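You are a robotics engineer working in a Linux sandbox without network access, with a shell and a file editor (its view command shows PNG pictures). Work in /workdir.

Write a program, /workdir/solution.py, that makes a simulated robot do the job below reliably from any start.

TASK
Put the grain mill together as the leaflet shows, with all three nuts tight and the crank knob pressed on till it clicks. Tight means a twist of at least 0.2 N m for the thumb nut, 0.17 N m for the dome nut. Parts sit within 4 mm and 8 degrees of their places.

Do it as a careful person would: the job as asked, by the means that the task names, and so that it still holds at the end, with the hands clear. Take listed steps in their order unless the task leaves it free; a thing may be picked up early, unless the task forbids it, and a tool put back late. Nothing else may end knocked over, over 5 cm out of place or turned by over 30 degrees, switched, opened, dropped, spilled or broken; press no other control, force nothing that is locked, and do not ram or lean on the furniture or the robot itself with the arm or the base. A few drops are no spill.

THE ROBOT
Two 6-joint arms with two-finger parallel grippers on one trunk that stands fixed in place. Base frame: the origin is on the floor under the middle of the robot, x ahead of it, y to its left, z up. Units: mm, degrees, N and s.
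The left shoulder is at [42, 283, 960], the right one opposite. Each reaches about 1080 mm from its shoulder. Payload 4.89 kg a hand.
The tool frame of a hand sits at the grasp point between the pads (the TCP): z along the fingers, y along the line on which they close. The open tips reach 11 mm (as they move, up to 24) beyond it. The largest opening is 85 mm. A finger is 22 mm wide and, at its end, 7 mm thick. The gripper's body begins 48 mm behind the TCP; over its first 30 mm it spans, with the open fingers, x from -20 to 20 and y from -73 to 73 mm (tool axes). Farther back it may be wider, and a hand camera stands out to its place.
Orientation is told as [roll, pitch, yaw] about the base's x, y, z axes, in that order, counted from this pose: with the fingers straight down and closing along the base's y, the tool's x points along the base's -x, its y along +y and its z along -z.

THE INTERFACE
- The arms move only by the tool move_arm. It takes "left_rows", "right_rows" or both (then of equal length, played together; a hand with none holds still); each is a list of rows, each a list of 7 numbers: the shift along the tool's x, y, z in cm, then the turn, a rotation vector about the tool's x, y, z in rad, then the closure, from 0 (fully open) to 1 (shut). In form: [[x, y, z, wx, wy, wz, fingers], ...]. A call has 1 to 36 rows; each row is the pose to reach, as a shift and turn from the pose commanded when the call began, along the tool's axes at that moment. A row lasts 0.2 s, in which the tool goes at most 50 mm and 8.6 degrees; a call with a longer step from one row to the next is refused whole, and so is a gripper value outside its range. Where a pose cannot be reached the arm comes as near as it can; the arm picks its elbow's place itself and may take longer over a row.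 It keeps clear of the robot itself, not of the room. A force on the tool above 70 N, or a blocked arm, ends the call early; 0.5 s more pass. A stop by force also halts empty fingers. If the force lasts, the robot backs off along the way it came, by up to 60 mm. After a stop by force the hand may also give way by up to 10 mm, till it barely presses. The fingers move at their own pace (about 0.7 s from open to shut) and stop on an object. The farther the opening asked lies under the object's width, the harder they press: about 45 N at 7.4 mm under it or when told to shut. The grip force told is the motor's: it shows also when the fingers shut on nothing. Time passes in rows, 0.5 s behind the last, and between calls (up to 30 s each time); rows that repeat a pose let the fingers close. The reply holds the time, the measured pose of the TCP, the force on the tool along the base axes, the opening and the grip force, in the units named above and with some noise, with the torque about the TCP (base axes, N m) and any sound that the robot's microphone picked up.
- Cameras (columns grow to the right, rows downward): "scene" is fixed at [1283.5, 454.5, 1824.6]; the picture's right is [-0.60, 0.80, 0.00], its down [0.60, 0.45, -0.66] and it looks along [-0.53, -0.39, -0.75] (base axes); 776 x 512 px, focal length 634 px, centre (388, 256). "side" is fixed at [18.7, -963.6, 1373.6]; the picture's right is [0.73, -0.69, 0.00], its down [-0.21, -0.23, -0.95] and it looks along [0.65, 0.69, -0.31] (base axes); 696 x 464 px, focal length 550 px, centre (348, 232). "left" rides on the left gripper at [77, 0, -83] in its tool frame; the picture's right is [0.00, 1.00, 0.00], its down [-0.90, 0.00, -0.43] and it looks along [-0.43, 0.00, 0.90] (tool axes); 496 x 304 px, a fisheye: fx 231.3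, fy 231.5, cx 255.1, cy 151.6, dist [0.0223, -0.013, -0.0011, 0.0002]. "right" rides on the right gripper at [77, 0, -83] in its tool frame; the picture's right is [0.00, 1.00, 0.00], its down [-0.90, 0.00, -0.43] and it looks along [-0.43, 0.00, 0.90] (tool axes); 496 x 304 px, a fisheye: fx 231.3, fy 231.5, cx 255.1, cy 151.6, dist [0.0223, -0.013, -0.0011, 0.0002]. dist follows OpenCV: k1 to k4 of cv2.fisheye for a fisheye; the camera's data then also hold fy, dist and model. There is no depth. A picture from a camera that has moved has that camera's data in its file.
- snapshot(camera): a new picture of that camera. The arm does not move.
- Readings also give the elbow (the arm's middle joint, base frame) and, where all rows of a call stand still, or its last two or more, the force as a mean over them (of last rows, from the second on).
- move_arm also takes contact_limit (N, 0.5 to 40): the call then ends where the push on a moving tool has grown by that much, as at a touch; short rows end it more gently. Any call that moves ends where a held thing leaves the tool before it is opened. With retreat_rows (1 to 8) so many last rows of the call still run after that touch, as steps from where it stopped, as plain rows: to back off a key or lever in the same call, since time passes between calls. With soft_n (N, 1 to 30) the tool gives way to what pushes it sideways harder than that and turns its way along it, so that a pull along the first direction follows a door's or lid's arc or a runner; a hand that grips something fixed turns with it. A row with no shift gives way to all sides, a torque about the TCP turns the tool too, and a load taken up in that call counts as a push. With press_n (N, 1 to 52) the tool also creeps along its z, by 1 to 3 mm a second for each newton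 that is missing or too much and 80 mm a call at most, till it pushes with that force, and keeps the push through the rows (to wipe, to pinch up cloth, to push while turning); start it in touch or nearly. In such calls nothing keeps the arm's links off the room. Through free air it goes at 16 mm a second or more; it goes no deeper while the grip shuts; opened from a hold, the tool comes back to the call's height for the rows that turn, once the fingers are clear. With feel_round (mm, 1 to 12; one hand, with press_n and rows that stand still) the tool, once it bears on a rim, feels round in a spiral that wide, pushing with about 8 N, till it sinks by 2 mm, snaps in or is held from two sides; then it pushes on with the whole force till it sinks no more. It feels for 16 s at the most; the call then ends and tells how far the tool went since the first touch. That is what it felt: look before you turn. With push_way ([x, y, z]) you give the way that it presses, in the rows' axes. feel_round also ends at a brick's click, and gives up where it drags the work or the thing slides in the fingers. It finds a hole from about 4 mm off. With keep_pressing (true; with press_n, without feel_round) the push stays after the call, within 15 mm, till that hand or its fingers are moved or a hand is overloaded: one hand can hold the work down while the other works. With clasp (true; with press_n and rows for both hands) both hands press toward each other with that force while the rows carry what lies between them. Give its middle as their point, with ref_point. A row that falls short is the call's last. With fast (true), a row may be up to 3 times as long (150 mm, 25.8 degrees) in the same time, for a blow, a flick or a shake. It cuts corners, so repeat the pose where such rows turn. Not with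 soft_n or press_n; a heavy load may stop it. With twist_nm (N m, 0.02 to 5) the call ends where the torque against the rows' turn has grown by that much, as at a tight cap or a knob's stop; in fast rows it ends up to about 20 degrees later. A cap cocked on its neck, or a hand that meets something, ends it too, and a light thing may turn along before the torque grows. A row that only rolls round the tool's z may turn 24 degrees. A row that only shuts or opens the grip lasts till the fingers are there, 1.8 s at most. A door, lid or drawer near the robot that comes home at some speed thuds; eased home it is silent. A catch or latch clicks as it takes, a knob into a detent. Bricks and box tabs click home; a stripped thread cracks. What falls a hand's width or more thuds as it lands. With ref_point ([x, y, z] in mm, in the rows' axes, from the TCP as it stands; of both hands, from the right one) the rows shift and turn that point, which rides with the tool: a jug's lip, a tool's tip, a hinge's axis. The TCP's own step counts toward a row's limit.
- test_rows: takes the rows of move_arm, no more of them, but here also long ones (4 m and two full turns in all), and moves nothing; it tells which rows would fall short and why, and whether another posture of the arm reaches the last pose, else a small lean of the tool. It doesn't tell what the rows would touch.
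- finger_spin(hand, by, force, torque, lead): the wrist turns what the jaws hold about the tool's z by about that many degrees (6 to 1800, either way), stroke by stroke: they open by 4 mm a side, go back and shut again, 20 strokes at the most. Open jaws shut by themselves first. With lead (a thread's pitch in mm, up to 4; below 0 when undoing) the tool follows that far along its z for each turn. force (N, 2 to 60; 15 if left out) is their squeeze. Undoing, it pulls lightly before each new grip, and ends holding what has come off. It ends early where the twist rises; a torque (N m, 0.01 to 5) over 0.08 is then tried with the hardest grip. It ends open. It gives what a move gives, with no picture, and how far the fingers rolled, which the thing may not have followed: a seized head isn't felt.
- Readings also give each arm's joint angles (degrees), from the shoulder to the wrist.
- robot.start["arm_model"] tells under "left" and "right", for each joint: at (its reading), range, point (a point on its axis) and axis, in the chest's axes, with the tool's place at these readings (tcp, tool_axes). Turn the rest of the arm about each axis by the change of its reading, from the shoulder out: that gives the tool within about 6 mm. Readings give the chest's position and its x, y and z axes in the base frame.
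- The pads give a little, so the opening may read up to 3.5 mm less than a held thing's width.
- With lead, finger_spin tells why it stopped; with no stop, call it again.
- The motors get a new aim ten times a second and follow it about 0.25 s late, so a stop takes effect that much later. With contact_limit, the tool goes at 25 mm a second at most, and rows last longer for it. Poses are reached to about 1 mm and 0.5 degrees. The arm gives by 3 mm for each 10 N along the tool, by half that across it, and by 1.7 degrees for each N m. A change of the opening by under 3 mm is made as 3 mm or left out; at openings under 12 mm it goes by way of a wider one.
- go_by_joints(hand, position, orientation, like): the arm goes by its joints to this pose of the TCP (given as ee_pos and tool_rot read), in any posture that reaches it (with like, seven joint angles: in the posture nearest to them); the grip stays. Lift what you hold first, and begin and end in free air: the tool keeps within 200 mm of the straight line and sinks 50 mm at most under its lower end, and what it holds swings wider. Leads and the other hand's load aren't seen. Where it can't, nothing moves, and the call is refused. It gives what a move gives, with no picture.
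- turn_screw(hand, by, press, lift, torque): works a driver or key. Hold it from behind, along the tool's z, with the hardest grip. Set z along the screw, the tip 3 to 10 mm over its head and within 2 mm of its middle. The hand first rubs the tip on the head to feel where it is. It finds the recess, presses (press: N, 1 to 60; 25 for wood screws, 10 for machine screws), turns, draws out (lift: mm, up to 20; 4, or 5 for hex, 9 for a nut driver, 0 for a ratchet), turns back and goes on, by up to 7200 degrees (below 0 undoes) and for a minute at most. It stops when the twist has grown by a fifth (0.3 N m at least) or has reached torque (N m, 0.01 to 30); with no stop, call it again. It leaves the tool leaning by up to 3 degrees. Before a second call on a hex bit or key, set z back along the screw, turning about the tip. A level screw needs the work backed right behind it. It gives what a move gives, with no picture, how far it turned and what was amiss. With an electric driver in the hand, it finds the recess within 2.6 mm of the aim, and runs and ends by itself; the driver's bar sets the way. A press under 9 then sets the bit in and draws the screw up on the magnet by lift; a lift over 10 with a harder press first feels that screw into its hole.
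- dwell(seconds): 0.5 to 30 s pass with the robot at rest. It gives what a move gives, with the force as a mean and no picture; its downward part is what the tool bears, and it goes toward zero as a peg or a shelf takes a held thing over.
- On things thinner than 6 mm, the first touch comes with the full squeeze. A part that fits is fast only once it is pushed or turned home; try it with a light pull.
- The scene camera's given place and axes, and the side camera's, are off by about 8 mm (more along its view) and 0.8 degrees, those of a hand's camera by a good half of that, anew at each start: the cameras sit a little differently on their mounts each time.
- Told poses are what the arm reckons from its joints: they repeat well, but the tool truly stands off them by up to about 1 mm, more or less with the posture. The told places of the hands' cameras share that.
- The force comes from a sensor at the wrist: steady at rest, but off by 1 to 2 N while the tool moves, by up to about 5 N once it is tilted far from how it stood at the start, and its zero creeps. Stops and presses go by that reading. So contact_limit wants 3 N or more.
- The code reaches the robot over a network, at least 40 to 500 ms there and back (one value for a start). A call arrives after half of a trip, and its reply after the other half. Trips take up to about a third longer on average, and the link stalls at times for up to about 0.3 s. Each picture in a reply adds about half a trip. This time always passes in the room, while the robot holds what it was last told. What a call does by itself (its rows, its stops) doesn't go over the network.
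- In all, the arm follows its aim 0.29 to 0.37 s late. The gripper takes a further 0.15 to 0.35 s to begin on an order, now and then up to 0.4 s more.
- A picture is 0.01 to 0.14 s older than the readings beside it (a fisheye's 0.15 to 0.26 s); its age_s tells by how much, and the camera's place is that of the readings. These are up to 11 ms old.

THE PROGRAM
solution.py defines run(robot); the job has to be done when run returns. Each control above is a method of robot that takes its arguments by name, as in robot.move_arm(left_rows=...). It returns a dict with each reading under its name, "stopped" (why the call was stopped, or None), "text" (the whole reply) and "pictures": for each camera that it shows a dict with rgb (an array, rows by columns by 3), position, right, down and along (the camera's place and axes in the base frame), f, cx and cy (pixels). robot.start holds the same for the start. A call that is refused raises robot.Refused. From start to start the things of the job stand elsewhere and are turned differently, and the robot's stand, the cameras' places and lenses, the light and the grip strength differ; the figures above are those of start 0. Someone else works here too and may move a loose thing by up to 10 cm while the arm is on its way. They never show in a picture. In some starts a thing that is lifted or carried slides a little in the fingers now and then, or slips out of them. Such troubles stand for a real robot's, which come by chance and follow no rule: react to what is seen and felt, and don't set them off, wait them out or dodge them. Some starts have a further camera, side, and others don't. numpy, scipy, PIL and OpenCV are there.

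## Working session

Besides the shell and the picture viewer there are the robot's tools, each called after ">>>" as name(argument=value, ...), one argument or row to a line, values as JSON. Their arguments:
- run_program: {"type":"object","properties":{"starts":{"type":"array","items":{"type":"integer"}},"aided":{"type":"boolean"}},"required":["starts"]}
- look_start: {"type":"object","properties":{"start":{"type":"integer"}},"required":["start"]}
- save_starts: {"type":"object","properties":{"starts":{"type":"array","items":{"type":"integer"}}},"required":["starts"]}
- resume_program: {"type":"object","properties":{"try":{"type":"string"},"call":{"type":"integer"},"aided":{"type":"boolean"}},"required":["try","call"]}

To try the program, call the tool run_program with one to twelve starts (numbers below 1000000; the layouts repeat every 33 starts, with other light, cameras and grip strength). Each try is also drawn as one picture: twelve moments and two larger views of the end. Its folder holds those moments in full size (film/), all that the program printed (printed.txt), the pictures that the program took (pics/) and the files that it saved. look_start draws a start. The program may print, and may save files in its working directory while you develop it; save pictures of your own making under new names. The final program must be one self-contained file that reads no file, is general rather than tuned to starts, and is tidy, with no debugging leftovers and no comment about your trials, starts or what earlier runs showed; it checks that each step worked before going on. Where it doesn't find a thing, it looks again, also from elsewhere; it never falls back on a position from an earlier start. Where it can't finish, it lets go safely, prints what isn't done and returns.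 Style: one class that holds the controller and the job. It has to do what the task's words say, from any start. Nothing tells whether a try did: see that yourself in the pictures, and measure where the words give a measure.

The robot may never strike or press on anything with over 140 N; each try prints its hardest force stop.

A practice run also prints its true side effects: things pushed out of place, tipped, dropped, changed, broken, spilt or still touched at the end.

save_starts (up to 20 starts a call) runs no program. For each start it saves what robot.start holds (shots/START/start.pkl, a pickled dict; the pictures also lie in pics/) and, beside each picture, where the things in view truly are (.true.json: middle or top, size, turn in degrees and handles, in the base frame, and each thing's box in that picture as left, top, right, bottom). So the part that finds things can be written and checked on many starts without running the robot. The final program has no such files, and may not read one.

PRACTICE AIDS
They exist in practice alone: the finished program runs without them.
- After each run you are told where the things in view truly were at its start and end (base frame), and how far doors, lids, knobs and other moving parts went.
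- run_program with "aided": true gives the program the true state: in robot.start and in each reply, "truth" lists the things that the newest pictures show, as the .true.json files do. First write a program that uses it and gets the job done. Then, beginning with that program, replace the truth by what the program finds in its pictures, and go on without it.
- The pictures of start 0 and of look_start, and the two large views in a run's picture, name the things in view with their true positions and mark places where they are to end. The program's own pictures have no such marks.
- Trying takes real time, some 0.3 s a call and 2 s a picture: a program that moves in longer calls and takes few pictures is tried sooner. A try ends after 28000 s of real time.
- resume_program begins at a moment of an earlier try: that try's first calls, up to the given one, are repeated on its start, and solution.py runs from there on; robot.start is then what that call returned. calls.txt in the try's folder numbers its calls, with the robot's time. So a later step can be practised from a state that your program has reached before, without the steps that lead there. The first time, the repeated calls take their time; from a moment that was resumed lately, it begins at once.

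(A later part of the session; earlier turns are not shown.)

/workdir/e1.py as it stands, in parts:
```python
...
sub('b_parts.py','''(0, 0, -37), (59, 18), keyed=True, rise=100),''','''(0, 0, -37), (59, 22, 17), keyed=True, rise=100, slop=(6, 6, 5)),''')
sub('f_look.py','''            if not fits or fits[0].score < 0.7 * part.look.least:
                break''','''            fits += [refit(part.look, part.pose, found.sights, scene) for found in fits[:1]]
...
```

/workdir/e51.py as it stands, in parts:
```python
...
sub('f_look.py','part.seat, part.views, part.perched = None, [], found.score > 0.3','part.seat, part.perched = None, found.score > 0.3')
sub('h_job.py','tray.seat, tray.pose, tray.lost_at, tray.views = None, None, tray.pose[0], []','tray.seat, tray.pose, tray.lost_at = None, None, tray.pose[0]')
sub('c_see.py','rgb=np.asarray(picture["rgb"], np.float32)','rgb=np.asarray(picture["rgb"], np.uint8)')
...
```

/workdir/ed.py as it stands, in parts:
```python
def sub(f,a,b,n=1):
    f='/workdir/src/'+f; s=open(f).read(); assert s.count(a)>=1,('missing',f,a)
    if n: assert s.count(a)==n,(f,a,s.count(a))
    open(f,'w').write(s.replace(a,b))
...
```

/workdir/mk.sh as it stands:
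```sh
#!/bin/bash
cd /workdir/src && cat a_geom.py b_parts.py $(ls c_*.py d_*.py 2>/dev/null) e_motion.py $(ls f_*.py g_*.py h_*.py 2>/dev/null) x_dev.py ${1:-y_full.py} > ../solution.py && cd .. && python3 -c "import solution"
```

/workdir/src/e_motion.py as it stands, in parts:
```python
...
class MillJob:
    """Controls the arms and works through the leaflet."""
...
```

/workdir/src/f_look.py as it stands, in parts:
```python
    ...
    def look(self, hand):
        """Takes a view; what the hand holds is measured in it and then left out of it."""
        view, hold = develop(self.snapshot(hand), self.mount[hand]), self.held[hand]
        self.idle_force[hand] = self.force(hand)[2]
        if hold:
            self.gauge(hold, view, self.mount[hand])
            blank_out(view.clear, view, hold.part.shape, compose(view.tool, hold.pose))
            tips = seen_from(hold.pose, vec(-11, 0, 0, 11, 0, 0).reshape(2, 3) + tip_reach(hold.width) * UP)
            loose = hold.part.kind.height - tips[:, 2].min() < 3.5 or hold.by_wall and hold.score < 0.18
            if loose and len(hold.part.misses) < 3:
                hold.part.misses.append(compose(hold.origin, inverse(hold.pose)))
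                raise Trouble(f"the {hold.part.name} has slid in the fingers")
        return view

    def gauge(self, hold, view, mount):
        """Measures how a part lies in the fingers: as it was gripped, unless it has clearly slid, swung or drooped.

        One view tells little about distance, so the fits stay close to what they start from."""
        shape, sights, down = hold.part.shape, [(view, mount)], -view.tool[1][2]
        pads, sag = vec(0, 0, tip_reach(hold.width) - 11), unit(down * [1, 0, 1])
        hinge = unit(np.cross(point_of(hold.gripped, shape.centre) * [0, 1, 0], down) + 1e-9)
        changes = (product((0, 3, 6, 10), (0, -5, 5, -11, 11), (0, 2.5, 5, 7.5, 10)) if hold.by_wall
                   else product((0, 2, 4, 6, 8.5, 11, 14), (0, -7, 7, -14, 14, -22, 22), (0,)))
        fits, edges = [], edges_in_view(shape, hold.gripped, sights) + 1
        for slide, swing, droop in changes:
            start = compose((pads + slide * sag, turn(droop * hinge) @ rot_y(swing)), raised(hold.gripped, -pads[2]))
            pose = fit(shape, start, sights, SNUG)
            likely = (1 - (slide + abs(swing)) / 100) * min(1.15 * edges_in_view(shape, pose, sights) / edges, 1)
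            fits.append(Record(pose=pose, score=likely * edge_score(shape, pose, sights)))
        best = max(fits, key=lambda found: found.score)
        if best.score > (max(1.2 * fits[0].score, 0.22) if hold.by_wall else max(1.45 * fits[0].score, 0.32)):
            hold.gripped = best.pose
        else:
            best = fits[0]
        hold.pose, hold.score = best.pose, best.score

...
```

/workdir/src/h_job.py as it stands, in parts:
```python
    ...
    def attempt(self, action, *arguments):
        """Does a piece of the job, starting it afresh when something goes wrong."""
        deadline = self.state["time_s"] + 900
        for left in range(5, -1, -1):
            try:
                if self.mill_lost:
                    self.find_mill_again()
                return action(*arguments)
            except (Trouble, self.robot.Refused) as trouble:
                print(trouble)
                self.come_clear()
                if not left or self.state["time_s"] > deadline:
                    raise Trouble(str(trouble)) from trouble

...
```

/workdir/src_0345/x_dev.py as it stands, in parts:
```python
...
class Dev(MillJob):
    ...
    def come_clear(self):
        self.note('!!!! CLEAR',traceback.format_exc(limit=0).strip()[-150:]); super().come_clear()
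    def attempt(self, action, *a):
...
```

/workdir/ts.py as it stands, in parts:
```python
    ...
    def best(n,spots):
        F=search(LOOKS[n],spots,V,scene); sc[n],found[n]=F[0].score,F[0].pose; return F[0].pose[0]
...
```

```bash
cd /workdir && cat src/d_search.py src/y_full.py
```

```text
# ---------------------------------------------------------------- searching

PAINTS = {
    "wood": [(240, 213, 168), (217, 182, 126), (190, 143, 90), (140, 95, 55)],
    "grey stone": [(186, 180, 175), (150, 145, 140)],
    "pale stone": [(236, 223, 205), (220, 202, 178)],
    "steel": [(232, 230, 227), (185, 181, 176), (145, 140, 133)],
    "red": [(208, 143, 133), (191, 103, 97), (172, 62, 56), (120, 38, 33)],
    "brass": [(253, 253, 210), (248, 235, 115), (247, 239, 188), (222, 199, 110), (185, 148, 62), (138, 100, 35), (100, 70, 20)],
    "copper": [(241, 216, 175), (221, 175, 119), (193, 129, 80), (150, 85, 48), (98, 46, 19)],
    "black": [(85, 83, 85), (60, 59, 60), (40, 39, 39), (20, 19, 19)],
    "white": [(238, 238, 236), (215, 212, 207), (180, 177, 172)],
    "green": [(110, 150, 105), (84, 131, 87), (55, 95, 55)],
    "felt": [(135, 135, 138), (105, 105, 108), (80, 80, 82)],
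    "granite": [(120, 100, 85), (88, 74, 63), (55, 47, 42), (40, 31, 25)],
}


def paint_tables():
    """For each paint, how surely each of 32 x 32 x 32 colours is that paint rather than the ground."""
    def tone(rgb):
        red, green, blue = np.moveaxis(np.log(np.asarray(rgb) + 8.0), -1, 0)
        return np.stack([(red + green + blue) / 0.66, (red - green) / 0.065, (green - blue) / 0.09], -1)

    cube = tone(np.moveaxis(np.mgrid[4:256:8, 4:256:8, 4:256:8], 0, -1).reshape(-1, 1, 3))
    likely = {paint: ((1 + ((cube - tone(colours)) ** 2).sum(-1) / 6) ** -4).max(1) for paint, colours in PAINTS.items()}
    return {paint: (own / (own + 0.04 + likely["granite"] + likely["felt"] * (paint != "felt"))).astype(np.float32)
            for paint, own in likely.items()}


PAINT_TABLES = paint_tables()
COLOUR_INDEX = [1024, 32, 1]


def develop(view, mount, balls=None):
    """Adds the camera's true place and the maps that searching and fitting need to a view."""
    view.eye = compose(view.tool, mount)
    view.clear = clear_of(view, mount, gripper_balls(view.opening) if balls is None else balls)
    view.vacant, view.maps = view.clear.copy(), {}
    rgb = view.rgb.astype(np.float32)
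    view.shade = np.sqrt(rgb + 10)
    view.colours = ((blur(rgb, 0.6) // 8) @ COLOUR_INDEX).astype(np.int16)
    dy, dx = np.gradient(blur(view.shade, 0.6), axis=(0, 1))
    energy = (dx * dx + dy * dy).sum(-1) + 0.5 ** 2
    view.grain = np.dstack([(dy * dy - dx * dx).sum(-1), -2 * (dx * dy).sum(-1)]) / energy[..., None]
    return view


def paint_map(view, paint):
    if paint not in view.maps:
        view.maps[paint] = PAINT_TABLES[paint][view.colours] * view.vacant
    return view.maps[paint]


def soft_grain(view, sigma):
    if sigma not in view.maps:
        view.maps[sigma] = blur(view.grain * view.vacant[..., None], sigma) * max(sigma / 1.2, 1)
    return view.maps[sigma]


def lit_skin(shape, matrices, eyes):
    """Which skin points face upward and show, for each turn and eye (in the shape's frame)."""
    points = np.broadcast_to(shape.skin[:, 0] + 0.3 * shape.skin[:, 1], (len(eyes), len(shape.skin), 3))
    return (matrices[:, 2] @ shape.skin[:, 1].T > 0.4) & ~hidden(shape, points, eyes)


def paint_score(shape, pose, sights):
    """How well the shape's upper faces have their paints in the views."""
    total = count = 0
    for view, eye in sights:
        lit = lit_skin(shape, pose[1][None], seen_from(pose, eye[0])[None])[0]
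        for paint in set(shape.paints[lit]):
            pixels = to_pixels(view.lens, eye, carried(pose, shape.skin[lit & (shape.paints == paint), 0]))[None]
            clear = sample(view.clear, pixels, cv2.INTER_NEAREST) > 0
            total += PAINT_TABLES[paint][sample(view.colours, pixels, cv2.INTER_NEAREST)[clear]].sum()
            count += clear.sum()
    return total / (count + 1)


def match_score(shape, pose, sights):
    return edge_score(shape, pose, sights) * (0.3 + 0.7 * paint_score(shape, pose, sights))


def best_sights(views, spot, size, blocks, count=4):
    """The nearest views in which the spot's surroundings show."""
    ring = spot + np.vstack([circle(size / 2, 0, 8), [0, 0, 0]])
    rated = []
    for view in views:
        shown = sample(view.clear, to_pixels(view.lens, view.eye, ring)[None], cv2.INTER_NEAREST).mean()
        distance = np.linalg.norm(view.eye[0] - spot)
        line = spot + np.outer(np.arange(size / 2 + 15, distance, 5), unit(view.eye[0] - spot))
        covered = len(line) and (gaps(blocks, line, 0) < 0).sum() > 2
        if shown > 0.4 and not covered and view.eye[0][2] - spot[2] > 0.45 * distance:
            rated.append((distance / shown, len(rated), view))
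    return [(view, view.eye) for _, _, view in sorted(rated)[:count]]


def blank_out(mask, view, shape, pose, paints=PAINTS):
    """Clears what a thing's pieces with these paints cover from a mask of the view."""
    for piece in (piece for piece in shape.pieces if piece.paint in paints):
        pixels = to_pixels(view.lens, view.eye, carried(pose, piece.rim))
        pixels = pixels[np.linalg.norm(pixels - view.lens.centre, axis=1) < 400].astype(np.int32)
        if len(pixels) > 2:
            hull = cv2.convexHull(pixels)
            cv2.fillConvexPoly(mask, hull, 0)
            cv2.polylines(mask, [hull], True, 0, 4)


def account_for(views, shape, pose, paints=PAINTS):
    """Takes a thing that has been found out of what is left to search in the views."""
    for view in views:
        view.maps = {}
        blank_out(view.vacant, view, shape, pose, paints)


def paints_like(shape):
    """The paints that may be taken for a shape's own."""
    table = PAINT_TABLES[shape.pieces[0].paint]
    return [paint for paint, colours in PAINTS.items() if table[np.array(colours) // 8 @ COLOUR_INDEX].mean() > 0.3]


def floors_near(look, spot, scene, reach):
    """What a thing may stand on round a spot: its usual floors, then the tops of the shelves."""
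    near = block_offsets(scene.shelves, spot)[0] < reach / 2 + look.shape.size / 5
    tops = sorted(scene.shelves[near, -1])
    return [look.floors] + [[top] for top, lower in zip(tops, [MAT] + tops) if top > lower + 2.5]


def scan(shape, spot, matrices, floors, sights, reach):
    """The best place round the spot for each turn of the shape as it rests on one of the floors, best first."""
    if len(matrices) > 32:
        hits = [hit for some in np.array_split(matrices, 2) for hit in scan(shape, spot, some, floors, sights, reach)]
        return sorted(hits, key=lambda hit: -hit[0])
    step = np.clip(shape.size / 20, 2, 6)
    offsets = step * np.arange(-(reach // step), reach // step + 1)
    shifts = np.stack(np.meshgrid(offsets, offsets, vec(*floors) - floors[0]), -1).reshape(-1, 3).astype(np.float32)
    origins = spot - matrices @ shape.centre
    origins[:, 2] = floors[0] - (matrices[:, 2] @ shape.cloud.T).min(1)
    edges, paints = np.zeros((2, len(matrices), len(shifts)))

    def spread_out(view, eye, points, chosen):
        turns, picks = np.nonzero(chosen & (np.cumsum(chosen, 1) % (chosen.sum(1, keepdims=True) // 50 + 1) == 0))
        places = origins[turns] + apply(matrices[turns], points[turns, picks])
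        pixels = to_pixels(view.lens, eye, places)
        slopes = np.stack([to_pixels(view.lens, eye, places + axis) - pixels for axis in np.eye(3)], 1)
        share = turns == np.arange(len(matrices))[:, None]
        table = pixels[:, None].astype(np.float32) + shifts @ slopes.astype(np.float32)
        return turns, picks, slopes, table, (share / (share.sum(1, keepdims=True) + 3)).astype(np.float32)

    for view, eye in sights:
        eyes = apply(np.swapaxes(matrices, 1, 2), eye[0] - origins)
        points, directions, shown = outline(shape, eyes)
        turns, picks, slopes, table, share = spread_out(view, eye, points, shown)
        du, dv = unit(np.einsum("ni,nij->nj", apply(matrices[turns], directions[turns, picks]), slopes)).T
        sigma = 0.45 * step * view.lens.focal[0] / np.linalg.norm(eye[0] - spot)
        grain = sample(soft_grain(view, round(2 * sigma + 0.5) / 2), table)
        edges += (share * (du * du - dv * dv)) @ grain[..., 0] + (share * 2 * du * dv) @ grain[..., 1]
        points = np.broadcast_to(shape.skin[:, 0], (len(eyes), len(shape.skin), 3))
        turns, picks, slopes, table, share = spread_out(view, eye, points, lit_skin(shape, matrices, eyes))
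        for paint in set(shape.paints[picks]):
            own = shape.paints[picks] == paint
            paints += share[:, own] @ sample(paint_map(view, paint), table[own], cv2.INTER_NEAREST)
    scores = edges / len(sights) * (0.3 + 0.7 * paints / len(sights))
    return [(scores[k].max(), (origins[k] + shifts[scores[k].argmax()], matrices[k])) for k in np.argsort(-scores.max(1))]


def leanings(*sets):
    """Turns of a round part: for each tilt, so many directions."""
    return turn(np.vstack([circle(tilt, 0, count) for tilt, count in sets]))


def sweep(look, zone, views, scene, count):
    """The likeliest places of a thing in a zone (low and high corner), from a rough scan of its tiles."""
    reach = np.clip(look.shape.size, 26, 45)
    axes = [spaced(vec(low), vec(high), 1.9 * reach)[:, 0] for low, high in zip(*zone)]
    hits, spots = [], []
    for x, y in np.stack(np.meshgrid(*axes), -1).reshape(-1, 2):
        floors = [np.mean(floors) for floors in floors_near(look, vec(x, y, 0), scene, reach)]
        spot = vec(x, y, max(floors) + min(look.shape.centre[2], 40))
        sights = best_sights(views, spot, 1.5 * reach, scene.screens, 3)
        if sights:
            hits += scan(look.shape, spot, look.few_turns, floors, sights, reach)[:3]
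    for _, pose in sorted(hits, key=lambda hit: -hit[0]):
        spot = pose[0] + pose[1] @ look.shape.centre
        if gaps(scene.taken, spot, 0) > -3 and all(np.linalg.norm((spot - other)[:2]) > look.reach for other in spots):
            spots.append(spot)
    return spots[:count]


def refit(look, pose, sights, scene, spread=2.0, upright=None):
    """Fits a thing that rests on the ground and scores it; it stands upright more likely, and never tilts just a little."""
    shape = look.shape
    upright = slant(pose[1]) < 1 if upright is None else upright
    if upright or not look.tips:
        matrix = rot_z(yaw_of(pose[1]))
        upright, pose = True, (pose[0] + (pose[1] - matrix) @ shape.centre, matrix)
    pose = fit(shape, pose, sights, LEVEL if upright else LOOSE, scene=look.rests and scene,
               spreads=(spread, 2.5, 2, 1.5, 1, 1))
    afloat = hover_height(shape, pose, scene) if look.rests else 0
    likely = 1 if upright else 0.92 if slant(pose[1]) > 300 / shape.size else 0.75
    score = match_score(shape, pose, sights) * likely * (0.5 + 0.5 / (1 + (afloat / 4) ** 2))
    return Record(score=score, pose=pose, centre=pose[0] + pose[1] @ shape.centre, sights=sights)


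def search(look, spots, views, scene, reach=None, depth=4):
    """Fits of a thing round the spots, best first; depth tells how many of its turns are fitted at each."""
    shape, rough = look.shape, []
    for spot in spots:
        sights = best_sights(views, spot, min(shape.size, 120), scene.screens, look.sights)
        if sights:
            floors = np.concatenate(floors_near(look, spot, scene, look.reach))
            found = scan(shape, spot, look.turns, floors, sights[:look.sights - 1], reach or look.reach)
            upright = [hit for hit in found[depth:] if slant(hit[1][1]) < 1][:1]
            rough += [(score * (1 - 0.1 * rank), rank, pose, sights)
                      for rank, (score, pose) in enumerate(upright + found[:depth])]
    fits = [refit(look, pose, sights, scene, np.clip(shape.size / 35, 2, 5))
            for k, (_, rank, pose, sights) in enumerate(sorted(rough, key=lambda entry: -entry[0])) if k < depth + 11 or rank < 2]
    fits.sort(key=lambda found: -found.score)
    fits += [refit(look, found.pose, found.sights, scene, 2.5, upright) for found in fits[:3] for upright in (False, True)
             if not upright or 1 < slant(found.pose[1]) < 25]
    for found in [found for found in fits if slant(found.pose[1]) > 20][:2]:
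        poses = sorted((compose(found.pose, shift) for shift in look.shifts),
                       key=lambda pose: -match_score(shape, pose, found.sights))
        fits += [refit(look, pose, found.sights, scene) for pose in poses[:6]]
    return sorted(fits, key=lambda found: -found.score)


def in_doubt(fits, reversible):
    """Whether a fit that lies quite another way is nearly as good as the best."""
    cosines = [found.pose[1][:, 2] @ fits[0].pose[1][:, 2] for found in fits if found.score > 0.85 * fits[0].score]
    return min(np.abs(cosines) if reversible else cosines) < 0.93


def assign(candidates):
    """Gives each named thing one of its fits, no two at one place, so that the scores add up best."""
    places = []
    for found in sorted((found for fits in candidates.values() for found in fits), key=lambda found: -found.score):
        near = [k for k, place in enumerate(places) if np.linalg.norm((place - found.centre)[:2]) < 16]
        found.place = near[0] if near else len(places)
        places += [] if near else [found.centre]
    names = list(candidates)
    best = {(name, found.place): found for name in names for found in candidates[name][::-1]}
    scores = np.array([[best[name, k].score if (name, k) in best else 0 for k in range(len(places) + 1)] for name in names])
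    gains = np.maximum(scores - 0.15, scores / 20) ** 1.5
    return {names[i]: best[names[i], k] for i, k in zip(*linear_sum_assignment(-gains)) if gains[i, k] > 0}


def new_look(name, turns, few_turns, floors=(COUNTER, MAT), reach=None, rests=True, least=None, shifts=()):
    """How to search for a thing: the turns to try closely and roughly, what it may stand on, and the least score.

    Shifts are moves of the thing that hardly change its outline when it lies."""
    shape = SHAPES[name]
    return Record(shape=shape, least=least or LEAST_SCORES.get(name, 0.25), turns=turns, few_turns=few_turns, floors=floors,
                  rests=rests, tips=slant(turns).max() > 1, reach=reach or max(shape.size / 5, 8), shifts=shifts,
                  sights=6 if shape.size > 200 else 4)


def yaws(step, end=360, start=0):
    return rot_z(np.arange(start, end, step))


LEAST_SCORES = {"spring": 0.17, "thumb nut": 0.19, "spindle": 0.15, "dome nut": 0.21}
SNUG = (0.1, 0.1, 0.12, 0.4, 0.4, 0.4)
FIRM = (0.5, 0.5, 0.03, 0.05, 0.05, 0.05)
LEVEL = (10, 10, 0.5, 0.3, 0.3, 10)
LOOSE = (8, 8, 1, 20, 20, 30)
TUMBLED = leanings((0, 1), (15, 6), (28, 10), (45, 12), (68, 12), (90, 24), (112, 12), (145, 10), (180, 1))
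FEW_TUMBLED = leanings((0, 1), (30, 5), (90, 8))
TIPPED = leanings((0, 1), (12, 8), (24, 12))
FEW_TIPPED = leanings((0, 1), (15, 4))
LOOKS = {
    "body": new_look("body", yaws(6), yaws(10, 90), [COUNTER]),
    "tray": new_look("tray", np.vstack([yaws(6), yaws(12) @ rot_y(2)]), yaws(10, 180)),
    "bridge": new_look("bridge", np.vstack([yaws(6, 180), yaws(12) @ rot_y(5)]), yaws(10, 180), (COUNTER, MAT, MAT + 10)),
    "crank": new_look("crank", np.vstack([yaws(8) @ tip for tip in turn([(0, 0, 0), (0, 9, 0), (0, -9, 0), (23, 0, 0), (-23, 0, 0)])]),
                      yaws(12, 180), (COUNTER, MAT, MAT + 10)),
    "spindle": new_look("spindle", yaws(360), yaws(360), [MAT], 20, rests=False),
    "knob": new_look("knob", TUMBLED, leanings((0, 1), (85, 12))),
    **{name: new_look(name, TIPPED, FEW_TIPPED) for name in ("bed stone", "runner stone", "casing", "hopper")},
    **{name: new_look(name, TUMBLED, FEW_TUMBLED)
       for name in ("spring", "feed cone", "thumb nut", "bushing", "collar", "dome nut")},
    **{name: new_look(name, yaws(3, 19, -18), yaws(5, 11, -10), [COUNTER], 40, rests=False) for name in FIXTURES},
}
FALLEN_LOOKS = {name: new_look(name, np.vstack([TIPPED, leanings((40, 16), (57, 24), (tilt, 30))]),
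                               np.vstack([FEW_TIPPED, leanings((50, 8), (tilt, 12))]), least=0.29)
                for name, tilt in (("bed stone", 90), ("runner stone", 90), ("casing", 90), ("hopper", 84))}
FALLEN_LOOKS["spindle"] = new_look(
    "spindle", leanings((0, 1), (65, 40), (78, 60), (90, 90), (102, 60), (115, 40)), leanings((0, 1), (90, 45)), reach=24,
    least=0.2, shifts=[(z * UP + flip * 177 * UP, DOWN if flip else np.eye(3)) for z in range(-80, 81, 4) for flip in (0, 1)])
LOOKALIKES = [{"spring", "collar"}, {"spring", "dome nut"}, {"collar", "dome nut"}, {"bed stone", "runner stone"},
              {"thumb nut", "bushing"}]
BIG_PARTS = ("tray", "hopper", "casing", "runner stone", "bed stone")
LONG_PARTS = ("bridge", "crank", "knob")
SMALL_PARTS = ("spring", "feed cone", "first thumb nut", "second thumb nut", "bushing", "collar", "dome nut")


def sights_of(views):
    return [(view, view.eye) for view in views]


def front_signs(view, pose):
    """Whether the face at the body's front has lettering along its top, and is dark below; None if it does not show."""
    x, z = np.meshgrid(np.arange(-36.0, 37), np.arange(38.0, 69))
    pixels = to_pixels(view.lens, view.eye, carried(pose, np.stack([x, np.full_like(x, -75), z], -1)))
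    if sample(view.clear, pixels, cv2.INTER_NEAREST).mean() < 0.95:
        return None
    grey = sample(view.rgb.mean(2, np.float32), pixels)
    band = np.log(grey[-8:].mean(0) + 5)
    return np.std(band - cv2.blur(band[None], (11, 1))[0]) > 0.03, grey[:13].mean() < 0.73 * grey[-11:].mean()
def run(robot):
    j=Dev(robot)
    try: j.run()
    finally: j.dump()
```

```bash
cd /workdir && python3 - <<'E'
from ed import *
sub('f_look.py','''        if best.score > (max(1.2 * fits[0].score, 0.22) if hold.by_wall else max(1.45 * fits[0].score, 0.32)):''','''        if best.score > max((1.2 if hold.by_wall else 1.45) * fits[0].score, 0.22):''')
sub('f_look.py','''            loose = hold.part.kind.height - tips[:, 2].min() < 3.5 or hold.by_wall and hold.score < 0.18
''','''            loose = hold.part.kind.height - tips[:, 2].min() < 3.5 or hold.score < 0.18
''')
sub('h_job.py','''        """Does a piece of the job, starting it afresh when something goes wrong."""''','''        """Does a piece of the job, starting it afresh with clear hands when anything at all goes wrong."""''')
sub('h_job.py','''                return action(*arguments)
            except (Trouble, self.robot.Refused) as trouble:''','''                return action(*arguments)
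            except Exception as trouble:''')
sub('x_dev.py','''traceback.format_exc(limit=0).strip()[-150:])''','''traceback.format_exc(limit=0).strip()[-150:],'' if isinstance(__import__('sys').exception(),(Trouble,type(None))) else 'BUG '+traceback.format_exc())''')
E
cat > src/z_final.py <<'E'


def run(robot):
    MillJob(robot).run()
E
cat > fin.sh <<'E'
#!/bin/bash
cd /workdir/src && cat a_geom.py b_parts.py c_*.py d_*.py e_motion.py f_*.py g_*.py h_*.py z_final.py > ../solution.py && cd .. && python3 -c "import solution"
E
chmod +x fin.sh; ./fin.sh && cp solution.py final_candidate.py && ./mk.sh && python3 -m pyflakes final_candidate.py 2>&1 | head; awk 'length>130' final_candidate.py | wc -l; wc -l final_candidate.py
```

```text
python3.13: No module named pyflakes
4
2503 final_candidate.py
```

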